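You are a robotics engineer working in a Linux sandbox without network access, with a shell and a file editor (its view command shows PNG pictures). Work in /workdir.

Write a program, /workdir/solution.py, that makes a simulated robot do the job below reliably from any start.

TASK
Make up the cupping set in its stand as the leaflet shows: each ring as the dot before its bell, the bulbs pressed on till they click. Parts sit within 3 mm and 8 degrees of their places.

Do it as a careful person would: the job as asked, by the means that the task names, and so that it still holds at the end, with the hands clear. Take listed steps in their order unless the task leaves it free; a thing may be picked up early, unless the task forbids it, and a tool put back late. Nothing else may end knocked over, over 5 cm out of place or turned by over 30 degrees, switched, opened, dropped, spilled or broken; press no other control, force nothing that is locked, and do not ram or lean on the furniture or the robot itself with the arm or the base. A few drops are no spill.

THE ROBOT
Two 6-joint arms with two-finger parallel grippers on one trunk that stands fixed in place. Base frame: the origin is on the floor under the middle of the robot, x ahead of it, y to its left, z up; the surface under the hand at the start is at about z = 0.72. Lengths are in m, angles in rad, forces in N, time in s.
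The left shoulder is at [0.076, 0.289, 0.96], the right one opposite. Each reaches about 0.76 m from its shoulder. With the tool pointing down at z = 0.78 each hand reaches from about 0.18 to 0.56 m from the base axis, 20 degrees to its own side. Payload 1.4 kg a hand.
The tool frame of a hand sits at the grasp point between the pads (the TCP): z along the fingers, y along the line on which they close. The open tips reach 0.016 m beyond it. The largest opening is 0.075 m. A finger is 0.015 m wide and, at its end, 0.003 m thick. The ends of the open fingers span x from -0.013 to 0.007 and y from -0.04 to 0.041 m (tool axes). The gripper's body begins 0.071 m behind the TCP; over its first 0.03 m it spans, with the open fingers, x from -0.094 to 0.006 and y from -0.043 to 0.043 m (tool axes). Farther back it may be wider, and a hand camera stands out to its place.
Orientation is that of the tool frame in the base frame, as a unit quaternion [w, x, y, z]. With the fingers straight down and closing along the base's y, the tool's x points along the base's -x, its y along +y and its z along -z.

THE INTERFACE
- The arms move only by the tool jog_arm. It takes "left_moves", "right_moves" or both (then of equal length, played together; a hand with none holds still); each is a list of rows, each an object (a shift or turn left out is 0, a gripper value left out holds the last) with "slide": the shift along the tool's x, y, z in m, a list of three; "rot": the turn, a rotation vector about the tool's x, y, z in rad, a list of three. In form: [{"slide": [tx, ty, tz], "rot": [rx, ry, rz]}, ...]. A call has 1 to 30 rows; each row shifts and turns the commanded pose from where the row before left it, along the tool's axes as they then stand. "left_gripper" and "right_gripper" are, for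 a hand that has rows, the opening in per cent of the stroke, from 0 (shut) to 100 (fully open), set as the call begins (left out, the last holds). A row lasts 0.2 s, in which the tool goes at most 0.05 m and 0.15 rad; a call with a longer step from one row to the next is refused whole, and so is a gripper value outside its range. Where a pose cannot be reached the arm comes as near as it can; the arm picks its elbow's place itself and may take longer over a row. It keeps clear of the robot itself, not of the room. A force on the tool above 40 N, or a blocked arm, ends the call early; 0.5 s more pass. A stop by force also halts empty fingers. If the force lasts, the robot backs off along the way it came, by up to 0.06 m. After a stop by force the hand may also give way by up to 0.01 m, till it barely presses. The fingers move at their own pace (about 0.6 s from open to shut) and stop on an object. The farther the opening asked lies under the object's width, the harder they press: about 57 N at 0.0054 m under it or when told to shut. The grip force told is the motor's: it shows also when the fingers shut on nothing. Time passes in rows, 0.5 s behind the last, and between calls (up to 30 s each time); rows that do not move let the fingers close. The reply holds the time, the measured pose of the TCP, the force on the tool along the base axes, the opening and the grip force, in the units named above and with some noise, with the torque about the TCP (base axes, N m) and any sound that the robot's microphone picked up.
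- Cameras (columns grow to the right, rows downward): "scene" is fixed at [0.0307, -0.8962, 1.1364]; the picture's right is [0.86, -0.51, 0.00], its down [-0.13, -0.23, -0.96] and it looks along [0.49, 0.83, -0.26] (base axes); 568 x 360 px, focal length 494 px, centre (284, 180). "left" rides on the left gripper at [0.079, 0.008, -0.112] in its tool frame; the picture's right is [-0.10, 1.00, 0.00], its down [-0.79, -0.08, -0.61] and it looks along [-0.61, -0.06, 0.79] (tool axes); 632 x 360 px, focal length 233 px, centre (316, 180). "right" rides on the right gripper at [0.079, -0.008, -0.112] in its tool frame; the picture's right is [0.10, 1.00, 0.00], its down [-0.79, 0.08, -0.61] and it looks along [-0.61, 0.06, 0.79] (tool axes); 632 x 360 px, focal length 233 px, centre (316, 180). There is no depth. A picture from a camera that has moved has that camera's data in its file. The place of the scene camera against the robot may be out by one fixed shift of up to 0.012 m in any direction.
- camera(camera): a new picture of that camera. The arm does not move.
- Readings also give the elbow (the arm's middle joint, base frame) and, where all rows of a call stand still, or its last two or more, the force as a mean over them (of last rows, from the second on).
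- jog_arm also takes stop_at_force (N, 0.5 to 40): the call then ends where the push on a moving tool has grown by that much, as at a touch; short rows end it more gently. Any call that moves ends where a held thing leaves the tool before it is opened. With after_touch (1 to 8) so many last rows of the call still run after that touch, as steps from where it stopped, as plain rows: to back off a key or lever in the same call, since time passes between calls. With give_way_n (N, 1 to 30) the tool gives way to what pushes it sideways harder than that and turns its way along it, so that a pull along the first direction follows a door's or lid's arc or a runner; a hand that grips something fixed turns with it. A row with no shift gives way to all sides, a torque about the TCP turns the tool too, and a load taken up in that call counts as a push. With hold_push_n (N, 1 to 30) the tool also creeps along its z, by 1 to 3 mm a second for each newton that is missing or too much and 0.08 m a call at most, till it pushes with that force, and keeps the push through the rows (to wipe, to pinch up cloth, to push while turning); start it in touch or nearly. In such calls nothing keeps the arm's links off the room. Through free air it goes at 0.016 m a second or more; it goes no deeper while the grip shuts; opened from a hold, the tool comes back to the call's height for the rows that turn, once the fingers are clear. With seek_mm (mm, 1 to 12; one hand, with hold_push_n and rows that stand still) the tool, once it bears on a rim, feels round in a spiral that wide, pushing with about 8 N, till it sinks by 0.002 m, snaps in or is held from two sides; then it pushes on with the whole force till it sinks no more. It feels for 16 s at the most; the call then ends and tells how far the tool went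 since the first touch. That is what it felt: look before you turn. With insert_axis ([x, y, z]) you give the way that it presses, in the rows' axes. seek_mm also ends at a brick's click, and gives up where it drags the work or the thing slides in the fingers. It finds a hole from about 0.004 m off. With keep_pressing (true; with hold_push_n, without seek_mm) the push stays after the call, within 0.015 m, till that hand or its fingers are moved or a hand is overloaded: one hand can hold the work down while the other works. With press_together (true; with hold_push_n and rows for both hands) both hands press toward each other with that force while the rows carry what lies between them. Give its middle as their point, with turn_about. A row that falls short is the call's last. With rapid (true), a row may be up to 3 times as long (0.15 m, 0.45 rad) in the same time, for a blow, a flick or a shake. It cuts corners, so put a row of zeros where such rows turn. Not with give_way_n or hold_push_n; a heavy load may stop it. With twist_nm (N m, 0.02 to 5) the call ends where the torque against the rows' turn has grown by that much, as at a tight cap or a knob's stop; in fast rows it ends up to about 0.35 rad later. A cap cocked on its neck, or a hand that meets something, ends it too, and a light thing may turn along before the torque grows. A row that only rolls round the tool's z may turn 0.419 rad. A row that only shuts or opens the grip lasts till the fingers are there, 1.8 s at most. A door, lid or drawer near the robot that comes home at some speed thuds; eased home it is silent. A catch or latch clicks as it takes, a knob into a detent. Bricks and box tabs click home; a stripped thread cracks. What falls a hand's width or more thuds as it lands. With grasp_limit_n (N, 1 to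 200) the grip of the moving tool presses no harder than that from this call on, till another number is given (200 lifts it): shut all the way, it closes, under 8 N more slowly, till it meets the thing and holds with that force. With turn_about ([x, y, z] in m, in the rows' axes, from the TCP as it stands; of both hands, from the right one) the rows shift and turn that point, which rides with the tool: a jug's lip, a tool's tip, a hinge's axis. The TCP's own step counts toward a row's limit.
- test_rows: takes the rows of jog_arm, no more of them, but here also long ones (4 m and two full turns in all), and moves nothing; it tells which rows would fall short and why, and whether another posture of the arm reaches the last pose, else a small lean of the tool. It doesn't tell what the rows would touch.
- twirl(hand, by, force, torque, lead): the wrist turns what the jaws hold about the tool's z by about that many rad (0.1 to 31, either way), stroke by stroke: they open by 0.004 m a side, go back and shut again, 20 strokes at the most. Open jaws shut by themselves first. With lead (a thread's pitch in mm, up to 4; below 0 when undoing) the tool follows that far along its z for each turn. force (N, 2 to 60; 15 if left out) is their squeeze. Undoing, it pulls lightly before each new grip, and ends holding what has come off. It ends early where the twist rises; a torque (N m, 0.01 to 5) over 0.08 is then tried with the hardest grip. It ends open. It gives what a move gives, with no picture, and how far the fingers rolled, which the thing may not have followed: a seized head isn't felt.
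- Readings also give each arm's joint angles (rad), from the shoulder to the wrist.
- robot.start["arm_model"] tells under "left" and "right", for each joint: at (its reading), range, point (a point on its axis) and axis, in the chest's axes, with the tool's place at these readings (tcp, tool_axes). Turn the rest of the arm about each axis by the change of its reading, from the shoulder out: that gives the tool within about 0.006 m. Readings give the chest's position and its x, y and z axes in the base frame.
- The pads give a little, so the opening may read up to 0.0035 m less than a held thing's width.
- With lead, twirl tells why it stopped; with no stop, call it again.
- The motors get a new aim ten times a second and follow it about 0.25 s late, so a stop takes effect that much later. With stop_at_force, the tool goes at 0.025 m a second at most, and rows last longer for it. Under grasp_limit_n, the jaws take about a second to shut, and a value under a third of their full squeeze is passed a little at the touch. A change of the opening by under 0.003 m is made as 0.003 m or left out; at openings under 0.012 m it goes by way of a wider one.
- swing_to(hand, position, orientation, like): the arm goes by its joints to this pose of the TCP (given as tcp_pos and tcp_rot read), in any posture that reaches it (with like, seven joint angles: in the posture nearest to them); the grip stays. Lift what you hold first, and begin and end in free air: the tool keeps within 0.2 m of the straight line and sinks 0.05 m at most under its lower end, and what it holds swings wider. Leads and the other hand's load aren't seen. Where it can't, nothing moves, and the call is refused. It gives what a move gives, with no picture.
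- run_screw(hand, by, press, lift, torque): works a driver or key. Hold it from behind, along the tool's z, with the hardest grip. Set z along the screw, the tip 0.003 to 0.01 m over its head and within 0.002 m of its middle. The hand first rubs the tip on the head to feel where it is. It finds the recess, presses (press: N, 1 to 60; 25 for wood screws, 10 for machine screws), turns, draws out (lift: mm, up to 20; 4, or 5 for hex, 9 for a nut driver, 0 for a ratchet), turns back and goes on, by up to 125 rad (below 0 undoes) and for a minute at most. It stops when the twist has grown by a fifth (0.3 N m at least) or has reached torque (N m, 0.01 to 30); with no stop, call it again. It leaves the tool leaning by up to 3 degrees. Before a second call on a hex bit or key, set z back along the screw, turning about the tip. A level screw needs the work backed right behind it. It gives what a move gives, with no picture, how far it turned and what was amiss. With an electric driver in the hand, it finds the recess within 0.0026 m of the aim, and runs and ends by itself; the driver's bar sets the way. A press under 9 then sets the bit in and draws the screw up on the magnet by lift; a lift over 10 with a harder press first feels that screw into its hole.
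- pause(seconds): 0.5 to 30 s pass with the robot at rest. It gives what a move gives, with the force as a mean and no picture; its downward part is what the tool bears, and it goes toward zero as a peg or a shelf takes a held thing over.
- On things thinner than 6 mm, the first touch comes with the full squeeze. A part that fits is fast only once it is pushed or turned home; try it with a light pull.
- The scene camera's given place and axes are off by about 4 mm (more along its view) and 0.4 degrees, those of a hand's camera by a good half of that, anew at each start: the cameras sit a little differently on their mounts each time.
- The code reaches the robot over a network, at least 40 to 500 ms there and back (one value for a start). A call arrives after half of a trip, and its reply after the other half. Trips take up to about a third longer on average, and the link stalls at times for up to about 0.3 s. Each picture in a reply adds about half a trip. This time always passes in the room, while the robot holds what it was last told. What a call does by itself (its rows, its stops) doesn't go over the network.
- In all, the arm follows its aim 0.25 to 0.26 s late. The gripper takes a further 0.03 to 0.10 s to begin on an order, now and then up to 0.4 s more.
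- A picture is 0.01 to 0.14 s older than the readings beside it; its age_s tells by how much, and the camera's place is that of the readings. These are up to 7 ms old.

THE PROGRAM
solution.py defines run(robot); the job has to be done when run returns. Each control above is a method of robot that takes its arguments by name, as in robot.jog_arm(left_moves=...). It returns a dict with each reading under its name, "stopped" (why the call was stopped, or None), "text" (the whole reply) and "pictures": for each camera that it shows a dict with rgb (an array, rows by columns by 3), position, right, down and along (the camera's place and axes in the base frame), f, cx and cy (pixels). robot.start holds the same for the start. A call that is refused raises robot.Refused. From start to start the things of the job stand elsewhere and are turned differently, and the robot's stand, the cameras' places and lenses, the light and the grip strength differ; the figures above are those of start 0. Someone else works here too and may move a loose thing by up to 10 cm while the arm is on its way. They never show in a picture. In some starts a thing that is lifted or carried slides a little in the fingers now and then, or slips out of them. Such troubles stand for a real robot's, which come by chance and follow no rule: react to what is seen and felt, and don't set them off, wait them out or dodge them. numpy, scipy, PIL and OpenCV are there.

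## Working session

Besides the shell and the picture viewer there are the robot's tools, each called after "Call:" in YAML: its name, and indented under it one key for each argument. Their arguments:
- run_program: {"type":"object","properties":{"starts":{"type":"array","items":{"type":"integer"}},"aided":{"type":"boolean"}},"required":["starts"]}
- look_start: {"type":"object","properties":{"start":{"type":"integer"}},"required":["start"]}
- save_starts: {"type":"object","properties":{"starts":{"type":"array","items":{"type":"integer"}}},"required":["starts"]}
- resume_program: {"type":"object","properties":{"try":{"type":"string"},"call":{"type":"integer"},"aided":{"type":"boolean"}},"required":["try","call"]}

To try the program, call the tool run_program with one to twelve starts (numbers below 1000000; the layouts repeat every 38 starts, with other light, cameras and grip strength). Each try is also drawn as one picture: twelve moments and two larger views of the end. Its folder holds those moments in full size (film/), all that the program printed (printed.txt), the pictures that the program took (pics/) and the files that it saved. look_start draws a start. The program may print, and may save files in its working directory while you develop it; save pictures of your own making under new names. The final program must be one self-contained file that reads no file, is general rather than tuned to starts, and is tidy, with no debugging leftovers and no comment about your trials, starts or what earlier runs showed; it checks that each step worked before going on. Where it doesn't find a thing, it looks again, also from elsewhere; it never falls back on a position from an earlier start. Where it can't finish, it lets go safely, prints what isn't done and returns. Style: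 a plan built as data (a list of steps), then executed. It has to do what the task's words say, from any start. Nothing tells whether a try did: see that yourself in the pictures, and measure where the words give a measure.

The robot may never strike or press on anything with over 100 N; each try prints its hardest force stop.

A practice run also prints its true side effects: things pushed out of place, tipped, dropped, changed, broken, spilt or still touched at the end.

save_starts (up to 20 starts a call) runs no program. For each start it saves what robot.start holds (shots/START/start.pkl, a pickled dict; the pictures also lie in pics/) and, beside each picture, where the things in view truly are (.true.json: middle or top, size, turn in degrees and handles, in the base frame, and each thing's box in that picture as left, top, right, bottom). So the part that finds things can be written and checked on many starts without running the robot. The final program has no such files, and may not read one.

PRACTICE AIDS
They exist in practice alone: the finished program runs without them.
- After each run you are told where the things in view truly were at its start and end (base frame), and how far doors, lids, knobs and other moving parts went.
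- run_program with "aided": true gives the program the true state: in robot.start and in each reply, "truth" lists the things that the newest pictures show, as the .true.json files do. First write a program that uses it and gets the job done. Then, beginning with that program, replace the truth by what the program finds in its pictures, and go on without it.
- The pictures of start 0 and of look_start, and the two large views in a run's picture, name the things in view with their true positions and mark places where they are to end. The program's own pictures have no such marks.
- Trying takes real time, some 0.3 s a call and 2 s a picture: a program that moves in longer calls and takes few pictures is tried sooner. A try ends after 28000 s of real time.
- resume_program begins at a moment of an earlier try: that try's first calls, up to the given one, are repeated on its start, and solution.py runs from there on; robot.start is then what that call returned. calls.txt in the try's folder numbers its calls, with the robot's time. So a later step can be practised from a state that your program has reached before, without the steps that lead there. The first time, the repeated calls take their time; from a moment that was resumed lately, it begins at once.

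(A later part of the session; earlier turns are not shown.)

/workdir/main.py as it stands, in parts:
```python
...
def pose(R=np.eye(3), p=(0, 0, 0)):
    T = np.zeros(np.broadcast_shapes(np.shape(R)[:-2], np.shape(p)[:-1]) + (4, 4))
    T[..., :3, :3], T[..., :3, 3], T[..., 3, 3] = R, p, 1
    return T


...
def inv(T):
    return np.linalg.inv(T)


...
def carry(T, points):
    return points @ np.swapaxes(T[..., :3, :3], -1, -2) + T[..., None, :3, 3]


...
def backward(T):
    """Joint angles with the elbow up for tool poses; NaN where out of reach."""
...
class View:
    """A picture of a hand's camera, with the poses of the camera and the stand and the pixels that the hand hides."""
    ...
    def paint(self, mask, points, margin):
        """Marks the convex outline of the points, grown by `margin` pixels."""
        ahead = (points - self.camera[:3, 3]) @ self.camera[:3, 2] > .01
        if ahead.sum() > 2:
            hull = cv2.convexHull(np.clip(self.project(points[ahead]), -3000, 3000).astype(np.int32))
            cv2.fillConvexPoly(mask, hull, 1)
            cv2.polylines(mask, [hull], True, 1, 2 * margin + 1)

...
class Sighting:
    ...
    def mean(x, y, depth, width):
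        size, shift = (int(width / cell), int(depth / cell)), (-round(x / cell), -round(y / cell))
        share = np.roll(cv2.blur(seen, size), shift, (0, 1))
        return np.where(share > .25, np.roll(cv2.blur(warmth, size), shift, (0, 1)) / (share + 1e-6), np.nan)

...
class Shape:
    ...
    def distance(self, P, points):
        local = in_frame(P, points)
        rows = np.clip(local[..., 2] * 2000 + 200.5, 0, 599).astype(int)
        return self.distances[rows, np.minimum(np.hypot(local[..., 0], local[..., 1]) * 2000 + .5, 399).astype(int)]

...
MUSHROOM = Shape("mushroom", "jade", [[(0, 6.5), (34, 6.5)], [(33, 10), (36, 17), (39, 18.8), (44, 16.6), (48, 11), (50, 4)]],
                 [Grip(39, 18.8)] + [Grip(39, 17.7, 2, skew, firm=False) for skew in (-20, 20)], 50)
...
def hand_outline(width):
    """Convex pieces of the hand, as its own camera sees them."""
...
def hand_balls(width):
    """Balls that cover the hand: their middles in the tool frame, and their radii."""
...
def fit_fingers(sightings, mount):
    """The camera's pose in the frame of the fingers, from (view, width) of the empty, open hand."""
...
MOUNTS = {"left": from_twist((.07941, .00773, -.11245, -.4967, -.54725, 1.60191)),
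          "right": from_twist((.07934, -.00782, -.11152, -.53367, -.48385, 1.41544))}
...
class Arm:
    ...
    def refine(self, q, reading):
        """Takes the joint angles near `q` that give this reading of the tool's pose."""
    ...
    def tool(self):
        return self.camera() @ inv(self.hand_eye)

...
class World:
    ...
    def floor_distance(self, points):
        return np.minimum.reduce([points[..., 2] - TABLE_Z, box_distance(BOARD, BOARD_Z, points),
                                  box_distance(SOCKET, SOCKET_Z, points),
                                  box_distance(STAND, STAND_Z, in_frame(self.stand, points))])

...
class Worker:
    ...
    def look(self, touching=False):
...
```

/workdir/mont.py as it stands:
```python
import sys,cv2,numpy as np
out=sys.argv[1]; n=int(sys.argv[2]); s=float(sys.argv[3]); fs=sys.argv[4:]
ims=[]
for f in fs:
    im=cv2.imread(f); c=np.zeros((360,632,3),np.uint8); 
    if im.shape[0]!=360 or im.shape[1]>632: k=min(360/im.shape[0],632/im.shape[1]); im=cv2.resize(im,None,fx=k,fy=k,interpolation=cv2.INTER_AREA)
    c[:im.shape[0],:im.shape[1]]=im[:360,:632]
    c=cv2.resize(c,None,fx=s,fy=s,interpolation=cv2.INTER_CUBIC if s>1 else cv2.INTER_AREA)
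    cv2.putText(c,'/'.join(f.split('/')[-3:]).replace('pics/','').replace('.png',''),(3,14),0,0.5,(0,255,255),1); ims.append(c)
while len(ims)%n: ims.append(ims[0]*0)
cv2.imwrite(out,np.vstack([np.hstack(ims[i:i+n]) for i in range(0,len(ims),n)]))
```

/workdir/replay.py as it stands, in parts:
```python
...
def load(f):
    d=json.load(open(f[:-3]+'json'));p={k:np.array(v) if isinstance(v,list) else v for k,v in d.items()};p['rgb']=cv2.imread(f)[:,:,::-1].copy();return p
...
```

```bash
cd /workdir && cat > pm.py <<'EOF'
"""pm.py RUN from to [cols scale] : montage of the pictures of the camera calls in this range"""
import sys,glob,subprocess
run=sys.argv[1];a,b=map(int,sys.argv[2:4]);cols=sys.argv[4] if len(sys.argv)>4 else '2';sc=sys.argv[5] if len(sys.argv)>5 else '1'
calls=[int(l.split()[0]) for l in open(f'runs/{run}/calls.txt') if 'camera' in l]
pics=sorted([p for p in glob.glob(f'runs/{run}/pics/*.png') if '/000_' not in p],key=lambda p:int(p.split('/')[-1].split('_')[0]))
print(len(calls),len(pics))
sel=[(c,p) for c,p in zip(calls,pics) if a<=c<=b];print([(c,p.split('/')[-1]) for c,p in sel])
subprocess.run(['python','mont.py','tmp/a.png',cols,sc]+[p for _,p in sel])
EOF
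python pm.py 029_start92 342 364
```

```text
619 619
[(342, '382_left.png'), (344, '384_left.png'), (348, '388_left.png'), (351, '391_left.png'), (362, '403_left.png'), (364, '405_left.png')]
```

View /workdir/tmp/a.png

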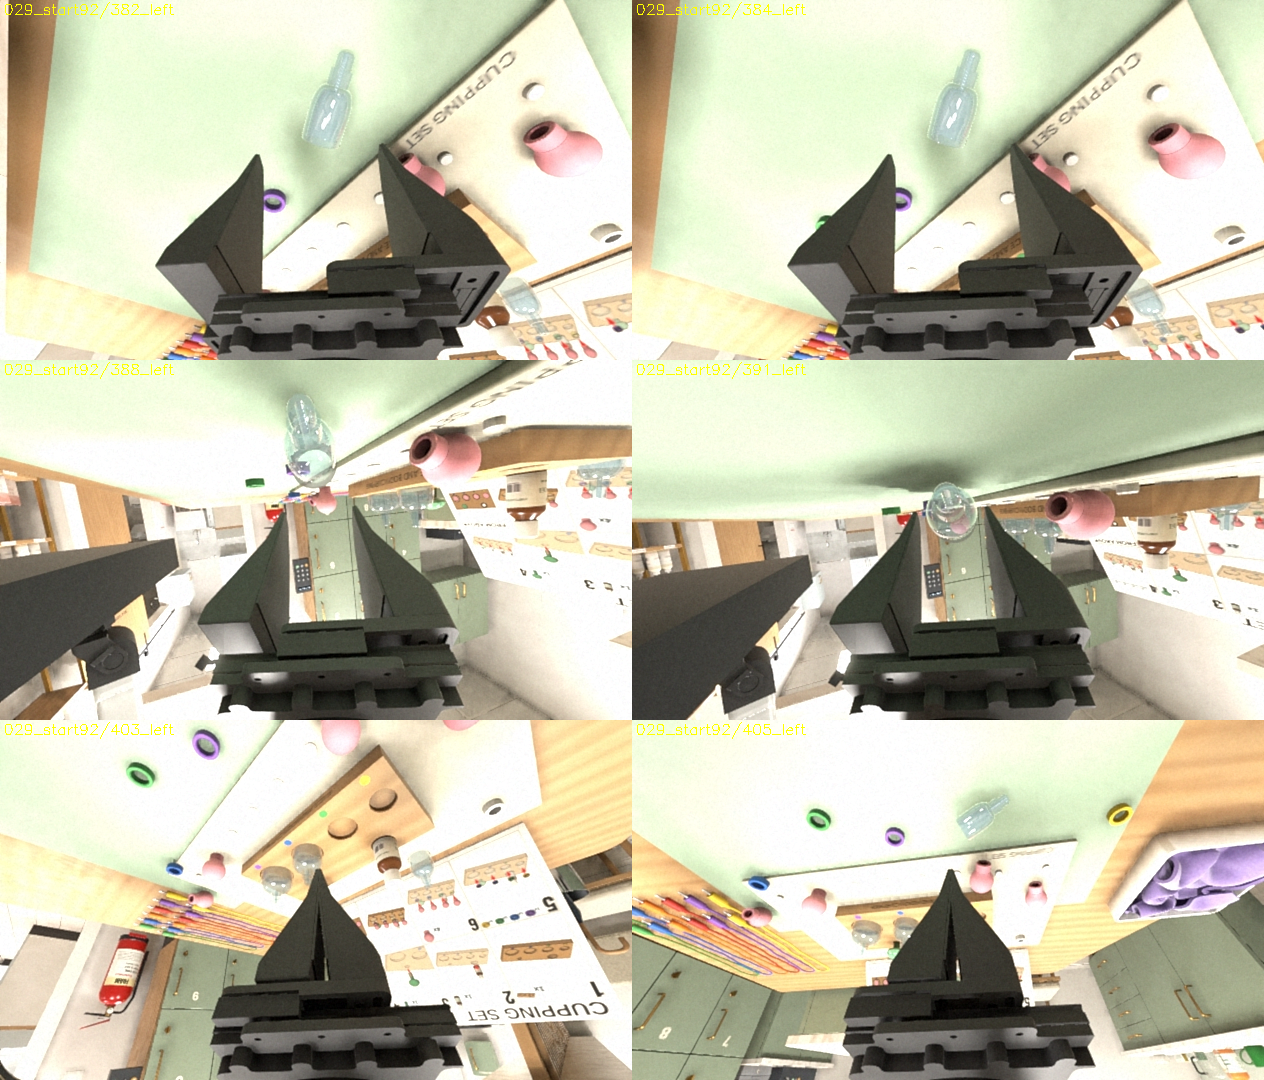

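```bash
cd /workdir && rm -f tmp/a.png; python pm.py 029_start80 434 457
```

```text
320 320
[(434, '476_right.png'), (438, '480_right.png'), (441, '484_right.png'), (445, '488_right.png'), (448, '491_right.png'), (455, '498_right.png'), (457, '500_right.png')]
```

View /workdir/tmp/a.png

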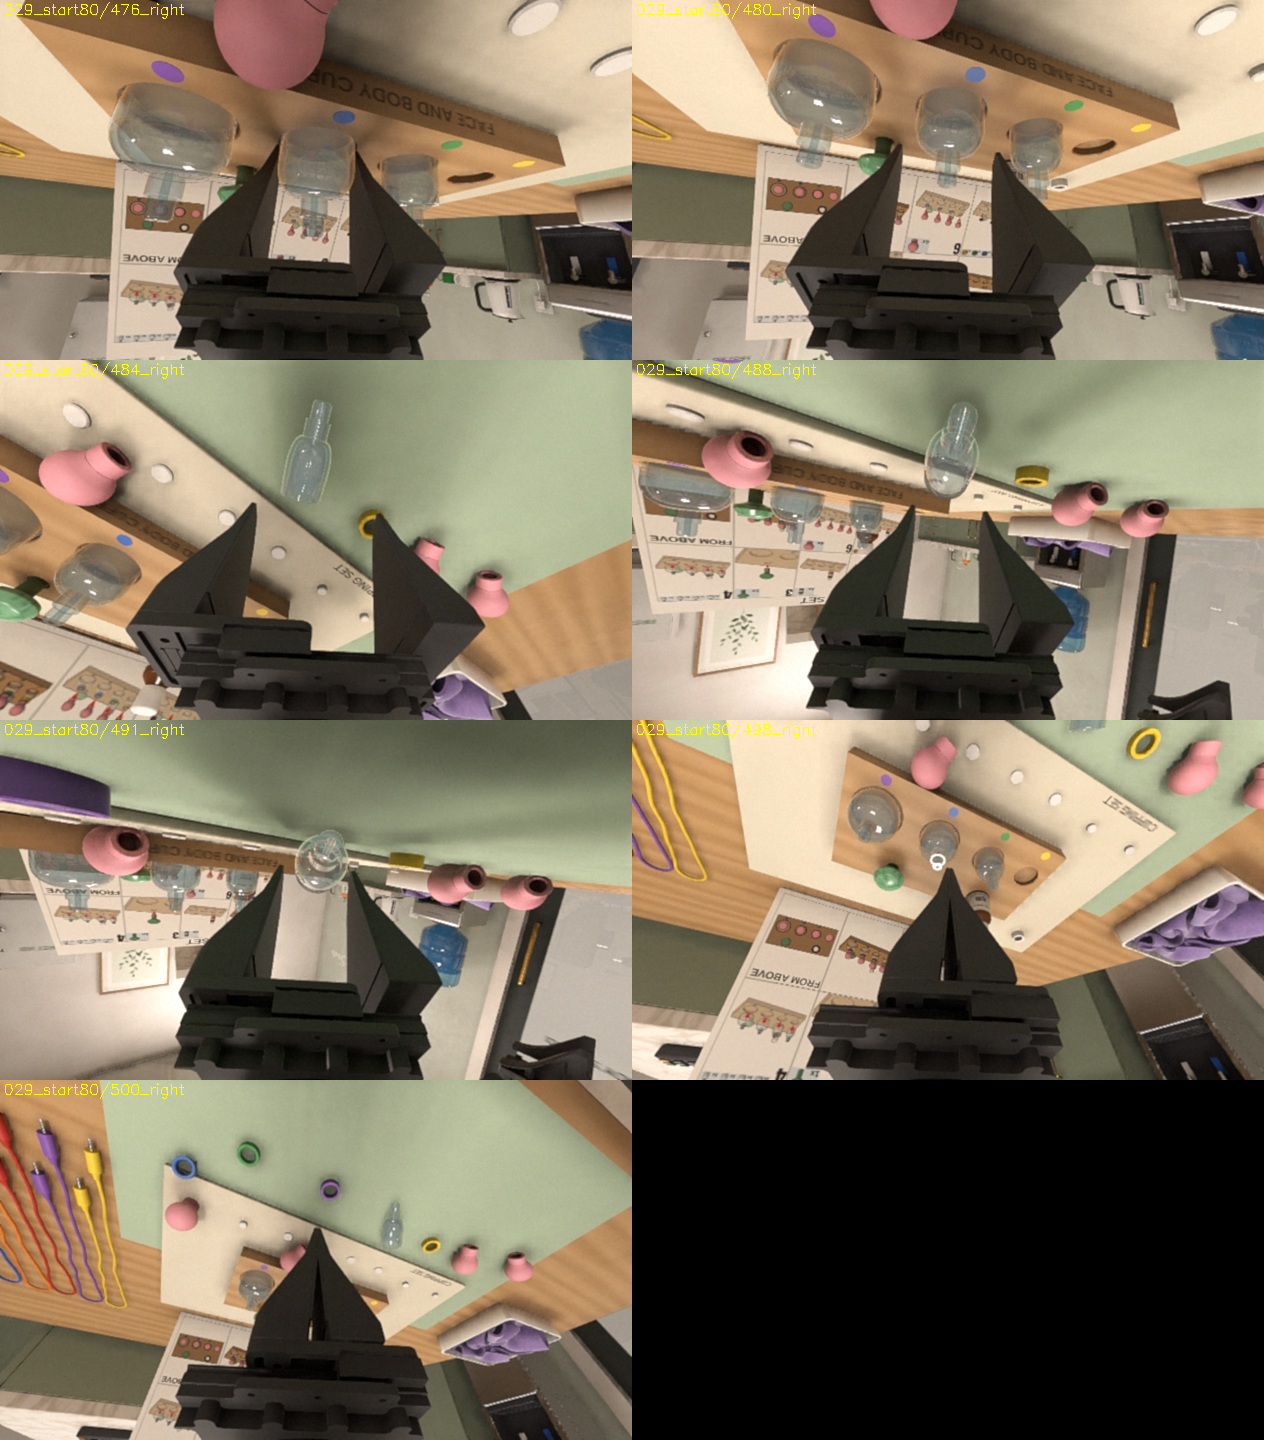

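```bash
cd /workdir && cat > k1.py <<'EOF'
"""camera clearance over the floor in every logged look; prints the low ones"""
import sys,glob,pickle,numpy as np,main as M
np.set_printoptions(precision=1,suppress=True)
cube=np.array([(.0873+x,y,-.1227+z) for x in(-.011,.011) for y in(-.019,.019) for z in(-.011,.011)])
for d in sorted(sum([glob.glob(f'runs/{r}_*') for r in sys.argv[1:]],[])):
    try: calls,views,notes,S=pickle.load(open(d+'/log.pkl','rb'))
    except Exception: continue
    W=M.World([])
    out=[]
    for v in views:
        T=v['C']@M.inv(v['hand_eye']);g=W.floor_distance(M.carry(T,cube)).min()
        if g<.02:
            P=dict((n,p) for n,p,_ in v['parts']).get('tiny bell')
            out.append('%d:%s %.0fmm lean%.0f t%.0f %s'%(v['n'],v['h'][0],g*1000,np.degrees(np.arccos(-T[2,2])),np.degrees(np.arccos(min(1,P[2,2]))) if P is not None else -1,(v['held'] or '-')[:4]))
    if out: print(d[5:],' | '.join(out[:8]))
EOF
python k1.py 025 026 028; grep -h -A12 "===== tiny bell" runs/026_start16/out.txt | cut -c1-170 | head -50
```

```text
025_start13 111:r 12mm lean55 t104 - | 119:r 8mm lean55 t104 oil  | 133:r 16mm lean61 t104 oil  | 135:r 16mm lean64 t104 oil  | 141:r 20mm lean55 t104 oil  | 154:r 9mm lean55 t104 - | 158:r 4mm lean55 t104 mush | 436:l 9mm lean58 t104 -
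025_start18 73:r 17mm lean50 t6 - | 76:r 15mm lean51 t6 mush
025_start2 39:l 15mm lean45 t0 - | 42:l 7mm lean45 t0 smal | 66:r 14mm lean50 t0 - | 69:r 8mm lean51 t0 medi | 83:r 15mm lean50 t0 medi | 107:r 20mm lean61 t0 oil  | 112:r 17mm lean61 t0 oil  | 114:r 10mm lean63 t0 oil 
025_start24 67:l 14mm lean45 t105 - | 70:l 9mm lean46 t105 smal | 107:r 19mm lean71 t105 oil  | 113:r 15mm lean71 t105 oil  | 115:r 11mm lean72 t105 oil  | 133:l 8mm lean54 t105 - | 136:l 7mm lean55 t105 mush | 150:l 16mm lean61 t105 mush
025_start31 46:r 18mm lean55 t0 medi | 123:l 20mm lean61 t0 mush | 129:l 14mm lean61 t0 mush | 131:l 18mm lean63 t0 mush | 139:l 15mm lean61 t0 mush | 145:l 16mm lean62 t0 mush | 162:l 13mm lean62 t0 mush | 164:l 18mm lean64 t0 mush
025_start35 268:l 8mm lean59 t104 - | 274:l 4mm lean59 t104 tiny
025_start4 38:r 16mm lean50 t94 - | 41:r 14mm lean50 t94 mush | 252:r -2mm lean64 t104 - | 264:r -5mm lean63 t105 tiny | 301:l 18mm lean49 t0 smal
026_start1 679:l 17mm lean50 t0 bulb | 706:r 20mm lean51 t0 - | 711:r 17mm lean51 t0 bulb
026_start16 76:r 14mm lean55 t99 smal | 293:r 18mm lean50 t98 - | 296:r 14mm lean50 t98 medi | 311:r 12mm lean51 t98 medi | 391:l 4mm lean57 t102 - | 395:l -4mm lean59 t103 tiny
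026_start17 228:r 19mm lean40 t0 medi | 532:r 7mm lean57 t0 - | 539:r 5mm lean56 t0 bulb
026_start20 39:l 13mm lean45 t0 - | 42:l 8mm lean45 t0 medi
026_start3 40:l 9mm lean45 t0 - | 44:l 7mm lean45 t0 smal | 70:l 15mm lean45 t0 - | 73:l 6mm lean45 t0 medi
026_start5 43:l 15mm lean55 t0 medi
026_start7 272:l 15mm lean56 t102 - | 275:l 9mm lean58 t102 tiny
028_start48 39:r 20mm lean55 t0 - | 43:r 17mm lean55 t0 smal
028_start49 43:l 17mm lean40 t0 smal
028_start52 38:r 14mm lean45 t0 - | 41:r 8mm lean45 t0 smal
028_start57 70:l 16mm lean65 t0 - | 75:l 10mm lean65 t0 smal | 82:l 20mm lean66 t0 smal | 86:l 11mm lean65 t0 smal | 88:l 9mm lean65 t0 smal | 103:r 14mm lean45 t0 - | 106:r 11mm lean45 t0 medi | 529:r 18mm lean49 t0 bulb
028_start63 39:r 13mm lean45 t0 - | 42:r 9mm lean45 t0 smal
028_start64 56:l 12mm lean50 t0 smal | 58:l 11mm lean50 t0 smal | 153:r 16mm lean50 t0 mush
028_start65 39:l 13mm lean45 t0 - | 43:l 9mm lean45 t0 medi
353 625s ===== tiny bell left grip 15 8/8 8/-28 to [-211.6   90.5] cost 1.1 cpu 137
356 643s refit tiny bell at [-73.8 324.6  13.9] t103 err [-0.8  0.6  0.9] true t100 50/100 0.49 1.0 
359 651s refit tiny bell at [-73.5 324.6  13.9] t102 err [-0.5  0.6  0.9] true t100 47/100 0.55 1.0 
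362 653s refit tiny bell at [-73.5 324.3  14. ] t103 err [-0.5  0.3  1. ] true t100 47/100 0.37 1.0 
364 655s at [ 0.3 -0.7  0.2]
365 657s shut 0.0286 0.03 33.6 [-15.   -0.2  -0.1] [55.4  0.2 14.7]
366 657s held tiny bell at [-73.3 324.   13.8] t102 err [-0.3  0.   0.8] true t100 0/0 0.38 0.6 hand [14.9  0.1  7.8] [55.4  0.2 14.7]
368 659s held tiny bell at [-75.5 324.5  45.1] t103 err [-0.5 -0.5  0.1] true t100 0/0 0.51 0.6 hand [14.9  0.1  7.8] [55.4  0.2 14.7]
370 666s held tiny bell at [-218.5  121.9   44.7] t98 err [-0.5 -0.1  0.7] true t95 0/0 0.53 0.6 hand [14.9  0.1  7.8] [55.4  0.2 14.7]
373 669s held tiny bell at [-220.5  122.    23.2] t97 err [-0.5 -0.   0.2] true t95 0/0 0.50 0.6 hand [14.9  0.1  7.8] [55.4  0.2 14.7]
377 673s   drift [ 0.4 -0.6 -0. ]
377 673s   bears [-0.4  0.8  0.6]
382 678s ===== tiny bell left grip 15 53/49 45/-33 to [-22. 108.] cost 5.4 cpu 164
384 705s refit tiny bell at [-220.4  121.9   13.4] t104 err [-0.4  0.9 -0.6] true t104 56/100 0.66 1.0 
388 714s refit tiny bell at [-220.3  121.8   13.9] t102 err [-0.3  0.8 -0.1] true t104 55/100 0.54 1.0 
391 716s   stand not fitted 19 94
391 716s refit tiny bell at [-220.8  121.6   14. ] t103 err [-0.8  0.6 -0. ] true t104 49/100 0.42 1.0 
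393 718s at [0.1 0.3 0.6]
394 720s shut 0.0286 0.03 31.7 [-11.3   0.6  23.2] [ 40.4   0.  -40.6]
395 720s   stand not fitted 32 98
395 720s held tiny bell at [-221.3  121.4   13.8] t103 err [-0.3 -0.6  0.8] true t103 0/0 0.32 0.6 hand [10.6  0.   1.2] [ 40.4   0.  -40.6]
397 722s held tiny bell at [-222.4  123.2   46.3] t103 err [-0.4  0.2  0.3] true t103 0/0 0.41 0.6 hand [10.6  0.   1.2] [ 40.4   0.  -40.6]
400 731s   stand now [-0.7 -0. ] 0.3
400 731s held tiny bell at [-25.1 111.7  93.7] t0 err [-1.1 -0.3  1.7] true t0 0/0 0.29 0.6 hand [10.6  0.   1.2] [ 40.4   0.  -40.6]
403 734s held tiny bell at [-28.1 106.3  69.8] t7 err [-1.1 -0.7  0.8] true t7 0/0 0.24 0.6 hand [10.6  0.   1.2] [ 40.4   0.  -40.6]
```

```bash
cd /workdir && rm -f tmp/a.png; ls runs/029_start92/film runs/029_start80/film; python mont.py tmp/a.png 3 1 $(ls runs/029_start92/film/* | sed -n '1p;4p;5p') $(ls runs/029_start80/film/* | sed -n '1p;3p;4p;5p;6p;7p')
```

```text
runs/029_start80/film:
00_0s.png
01_43s.png
02_117s.png
03_178s.png
04_284s.png
05_431s.png
06_550s.png
07_761s.png
08_1073s.png
09_1330s.png
10_1552s.png
11_1802s.png

runs/029_start92/film:
00_0s.png
01_60s.png
02_150s.png
03_294s.png
04_513s.png
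05_805s.png
06_1277s.png
07_1608s.png
08_2006s.png
09_2486s.png
10_3076s.png
11_3696s.png
```

View /workdir/tmp/a.png

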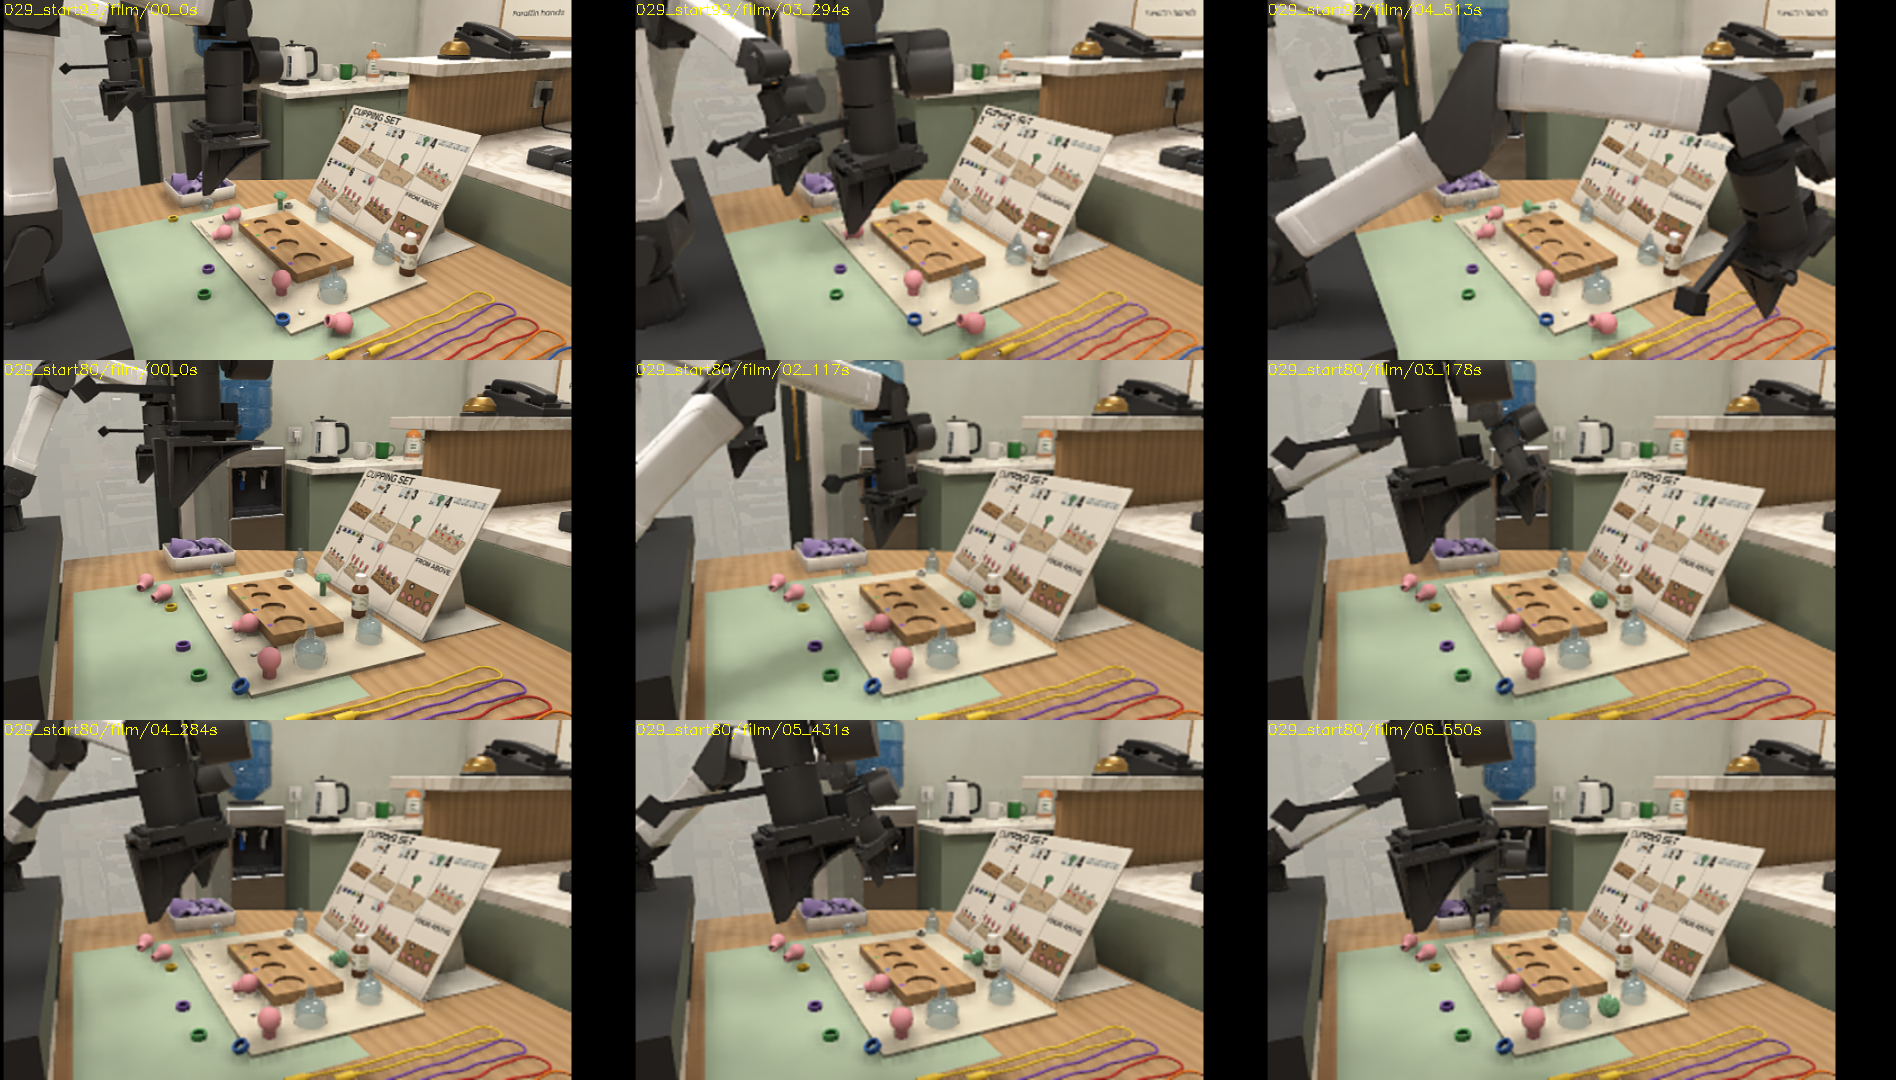

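```bash
cd /workdir && rm -f tmp/a.png; sed -n 1,75p runs/029_start80/calls.txt | tr '\n' ';'; python pm.py 029_start80 1 36 4 .6
```

```text
1 2.2 s jog_arm;2 6.4 s jog_arm;3 6.5 s camera;4 12.7 s jog_arm;5 12.8 s camera;6 17.4 s jog_arm;7 17.5 s camera;8 21.7 s jog_arm;9 21.8 s camera;10 27.2 s jog_arm;11 27.3 s camera;12 33.7 s jog_arm;13 33.8 s camera;14 37.4 s jog_arm;15 37.5 s camera;16 43.0 s jog_arm;17 47.2 s jog_arm;18 47.3 s camera;19 52.9 s jog_arm;20 53.0 s camera;21 57.2 s jog_arm;22 57.3 s camera;23 61.0 s jog_arm;24 61.1 s camera;25 66.4 s jog_arm;26 66.5 s camera;27 73.1 s jog_arm;28 73.2 s camera;29 78.0 s jog_arm;30 78.0 s camera;31 110.7 s jog_arm;32 110.8 s camera;33 112.1 s jog_arm;34 113.8 s jog_arm;35 117.0 s jog_arm;36 117.1 s camera;37 122.0 s jog_arm;38 122.1 s camera;39 126.1 s jog_arm;40 126.3 s camera;41 132.1 s jog_arm;42 132.1 s camera;43 138.5 s jog_arm;44 138.6 s camera;45 143.2 s jog_arm;46 143.3 s camera;47 148.4 s jog_arm;48 153.5 s jog_arm;49 153.6 s camera;50 157.9 s jog_arm;51 158.0 s camera;52 162.3 s jog_arm;53 162.4 s camera;54 166.7 s jog_arm;55 166.8 s camera;56 173.1 s jog_arm;57 173.2 s camera;58 177.8 s jog_arm;59 177.9 s camera;60 213.7 s jog_arm;61 219.6 s jog_arm;62 219.7 s camera;63 226.5 s jog_arm;64 227.8 s jog_arm;65 227.9 s camera;66 229.0 s jog_arm;67 230.0 s jog_arm;68 230.1 s camera;69 231.0 s jog_arm;70 231.8 s jog_arm;71 232.6 s jog_arm;72 233.4 s jog_arm;73 234.2 s jog_arm;74 235.0 s jog_arm;75 235.8 s jog_arm;320 320
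[(3, '004_left.png'), (5, '007_left.png'), (7, '009_left.png'), (9, '012_left.png'), (11, '015_left.png'), (13, '018_left.png'), (15, '020_left.png'), (18, '024_right.png'), (20, '027_right.png'), (22, '029_right.png'), (24, '032_right.png'), (26, '035_right.png'), (28, '038_right.png'), (30, '040_right.png'), (32, '043_right.png'), (36, '048_right.png')]
```

View /workdir/tmp/a.png

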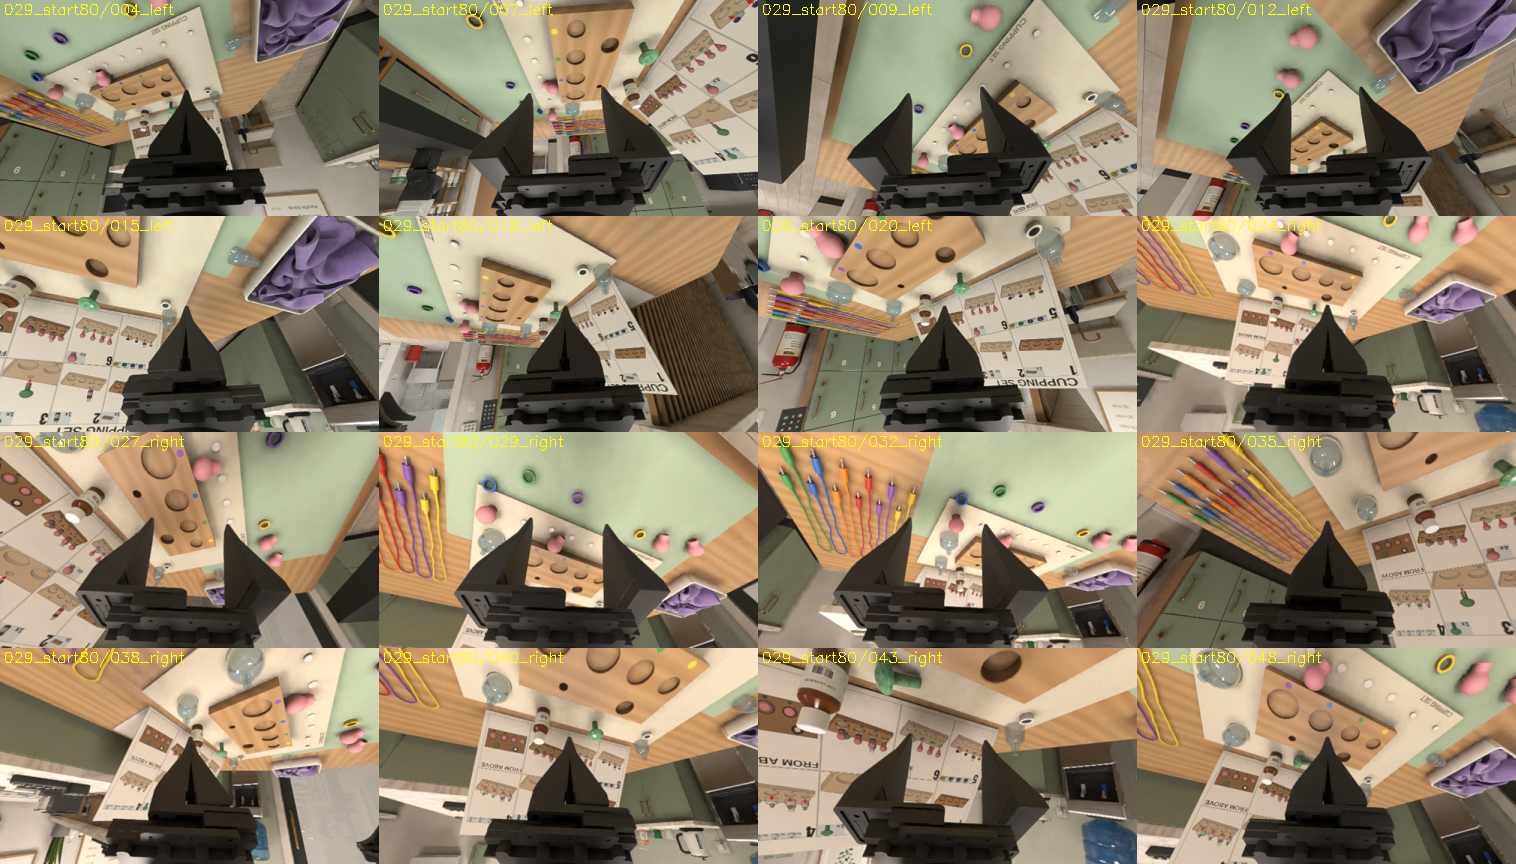

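```bash
cd /workdir && rm -f tmp/a.png; python - <<'EOF'
import json,numpy as np,main as M
for f in ('040_right','043_right'):
    p=json.load(open(f'runs/029_start80/pics/{f}.json'))
    C=M.pose(np.array([p[k] for k in('right','down','along')]).T,p['position']);T=C@M.inv(M.MOUNTS['right'])
    b,r=M.hand_balls(.075);pts=M.carry(T,b)
    print(f,'tcp',T[:3,3].round(3),'lowest',(pts[:,2]-r).min().round(3),'gap to mushroom',(M.MUSHROOM.distance(M.pose(p=(.684,-.062,.728)),pts)-r).min().round(3))
EOF
python pm.py 029_start92 55 86 4 .6
```

```text
040_right tcp [ 0.563 -0.168  0.908] lowest 0.891 gap to mushroom 0.163
043_right tcp [ 0.645 -0.066  0.826] lowest 0.81 gap to mushroom 0.046
619 619
[(55, '072_left.png'), (57, '075_left.png'), (59, '077_left.png'), (61, '079_left.png'), (63, '082_left.png'), (65, '084_left.png'), (67, '086_left.png'), (70, '090_right.png'), (72, '092_right.png'), (74, '095_right.png'), (76, '097_right.png'), (78, '099_right.png'), (80, '102_right.png'), (83, '106_left.png')]
```

View /workdir/tmp/a.png

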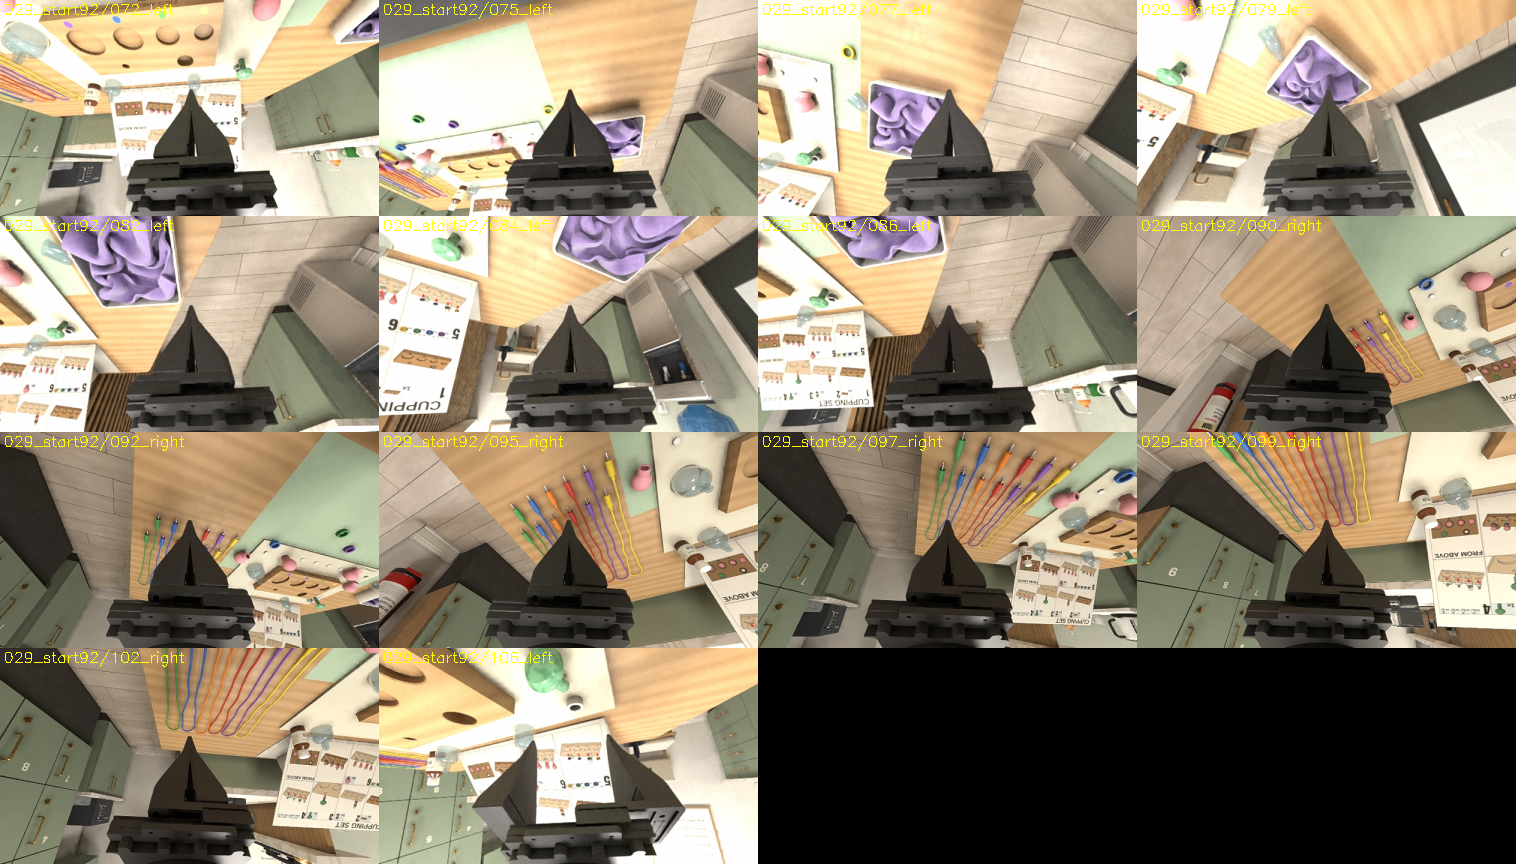

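```bash
cd /workdir && cat > rp.py <<'EOF'
"""replays the pictures of an unaided run through the calibration: replay(run, last_call) -> worker, [(call, view, side, tool)]"""
import sys,glob,json,pickle,numpy as np,cv2,main as M
np.set_printoptions(precision=1,suppress=True,linewidth=170)
class Fake:
    class Refused(Exception): pass
    start=pickle.load(open('/workdir/shots/0/start.pkl','rb'))
    def camera(s,camera): return {'pictures':{camera:s.pic},'text':''}
def pictures(run):
    calls=[int(l.split()[0]) for l in open(f'runs/{run}/calls.txt') if 'camera' in l]
    return list(zip(calls,sorted([p for p in glob.glob(f'runs/{run}/pics/*.png') if '/000_' not in p],key=lambda p:int(p.split('/')[-1].split('_')[0]))))
def replay(run,keep):
    R=Fake();W=M.Worker(R);out=[];fingers={'left':[],'right':[]}
    for c,f in pictures(run):
        if not keep(c): continue
        p=json.load(open(f[:-3]+'json'));p['rgb']=cv2.imread(f)[...,::-1].copy();R.pic=p
        side='left' if 'left' in f.split('/')[-1] else 'right';arm=W.arm=W.arms[side=='right']
        C=M.pose(M.Rotation.from_matrix(np.array([p[k] for k in('right','down','along')]).T).as_matrix(),p['position'])
        T=M.inv(arm.home)@C@M.inv(M.MOUNTS[side]);arm.refine(M.backward(T),T)
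        def dark(w):
            v=M.View(p,arm.hand_eye,np.eye(4))
            for piece in M.hand_outline(w)[1:]: v.paint(v.hidden,piece,0)
            return p['rgb'].max(2)[v.hidden>0].mean()
        arm.width=min(np.r_[np.arange(0,.075,.003),.075],key=dark)
        try: v=W.look()
        except M.Setback as e: print(c,e);continue
        if v is None: continue
        if arm.width>.07 and len(fingers[side])<3:
            fingers[side].append((v,.075))
            if len(fingers[side])==3: arm.hand_eye=M.fit_fingers(fingers[side],M.MOUNTS[side])
        v.white=arm.white;v.call=c;v.side=side;v.tool=arm.tool();v.q=arm.q;v.width=arm.width
        out.append(v)
    return W,out
EOF
cat > t1.py <<'EOF'
from rp import *
for run,last,S,mu in (('029_start80',32,(.56,-.11),(.684,-.062)),('029_start92',83,(.56,-.11),(.645,.092))):
    W,V=replay(run,lambda c:c<=last)
    v=V[-1];P=M.pose(p=(mu[0]-S[0],mu[1]-S[1],.728));b,r=M.hand_balls(.075)
    print(run,v.side,v.width,'tcp',v.tool[:3,3]*1000,'mush',P[:3,3]*1000,'gap',(M.MUSHROOM.distance(P,M.carry(v.tool,b))-r).min()*1000)
EOF
python t1.py; grep -H -E "SETBACK.*(moved|isn't where)" runs/02[1-8]_*/out.txt | cut -c1-120
```

```text
029_start80 right 0.07200000000000001 tcp [ 82.4  38.9 826.5] mush [124.  48. 728.] gap 49.581412225961685
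029_start92 left 0.07200000000000001 tcp [ 70.4 202.9 809.1] mush [ 85. 202. 728.] gap 27.892252430319786
runs/021_start0/out.txt:253 579s SETBACK the mushroom has been moved
runs/021_start1/out.txt:394 630s SETBACK the bulb has been moved
runs/021_start15/out.txt:362 772s SETBACK the oil bottle isn't where it was
runs/023_start1/out.txt:294 485s SETBACK the bulb has been moved
runs/025_start16/out.txt:62 173s SETBACK the small bell has been moved
runs/025_start24/out.txt:313 568s SETBACK the yellow ring has been moved
runs/026_start1/out.txt:276 492s SETBACK the bulb has been moved
runs/026_start5/out.txt:141 341s SETBACK the small bell has been moved
runs/028_start49/out.txt:328 682s SETBACK the medium bell has been moved
```

```bash
cd /workdir && rm -f tmp/a.png; sed -n 75,200p runs/029_start80/calls.txt | awk '{printf "%s:%s%s ",$1,$2,substr($4,1,1)}'; python pm.py 029_start80 62 84 2 1
```

```text
75:235.8j 76:236.6j 77:237.4j 78:238.2j 79:239.6j 80:241.4j 81:247.3j 82:247.3c 83:252.4j 84:252.5c 85:256.4j 86:256.5c 87:262.3j 88:262.4c 89:268.7j 90:268.8c 91:273.4j 92:273.5c 93:278.7j 94:283.9j 95:283.9c 96:288.3j 97:288.4c 98:292.7j 99:292.8c 100:297.1j 101:297.2c 102:303.6j 103:303.7c 104:308.2j 105:308.3c 106:344.2j 107:350.0j 108:350.1c 109:357.0j 110:360.2j 111:361.4j 112:361.5c 113:362.7j 114:363.7j 115:363.7c 116:365.4j 117:366.9j 118:373.6j 119:375.2j 120:375.3c 121:380.2j 122:380.3c 123:384.3j 124:384.4c 125:390.1j 126:390.2c 127:396.5j 128:396.6c 129:401.3j 130:401.3c 131:406.3j 132:411.3j 133:411.4c 134:415.7j 135:415.8c 136:420.1j 137:420.2c 138:424.5j 139:424.6c 140:431.0j 141:431.1c 142:435.6j 143:435.7c 144:470.6j 145:476.1j 146:476.1c 147:483.1j 148:484.3j 149:485.5j 150:485.6c 151:487.0j 152:488.0j 153:488.1c 154:489.1j 155:489.9j 156:490.7j 157:491.5j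 158:492.3j 159:493.1j 160:493.9j 161:494.7j 162:495.5j 163:496.3j 164:498.5j 165:498.6c 166:500.4j 167:500.4c 168:506.1j 169:506.1c 170:507.4j 171:508.4j 172:508.5c 173:509.7j 174:510.5j 175:511.4j 176:512.2j 177:513.6j 178:515.4j 179:515.5c 180:517.6j 181:517.7c 182:519.2j 183:520.6j 184:522.0j 185:522.1c 186:523.4j 187:536.8j 188:542.9j 189:543.0c 190:547.2j 191:548.4j 192:548.5c 193:549.6j 194:550.6j 195:550.7c 196:551.7j 197:553.9j 198:554.0c 199:555.8j 200:555.9c 320 320
[(62, '081_right.png'), (65, '085_right.png'), (68, '088_right.png'), (82, '103_right.png'), (84, '106_right.png')]
```

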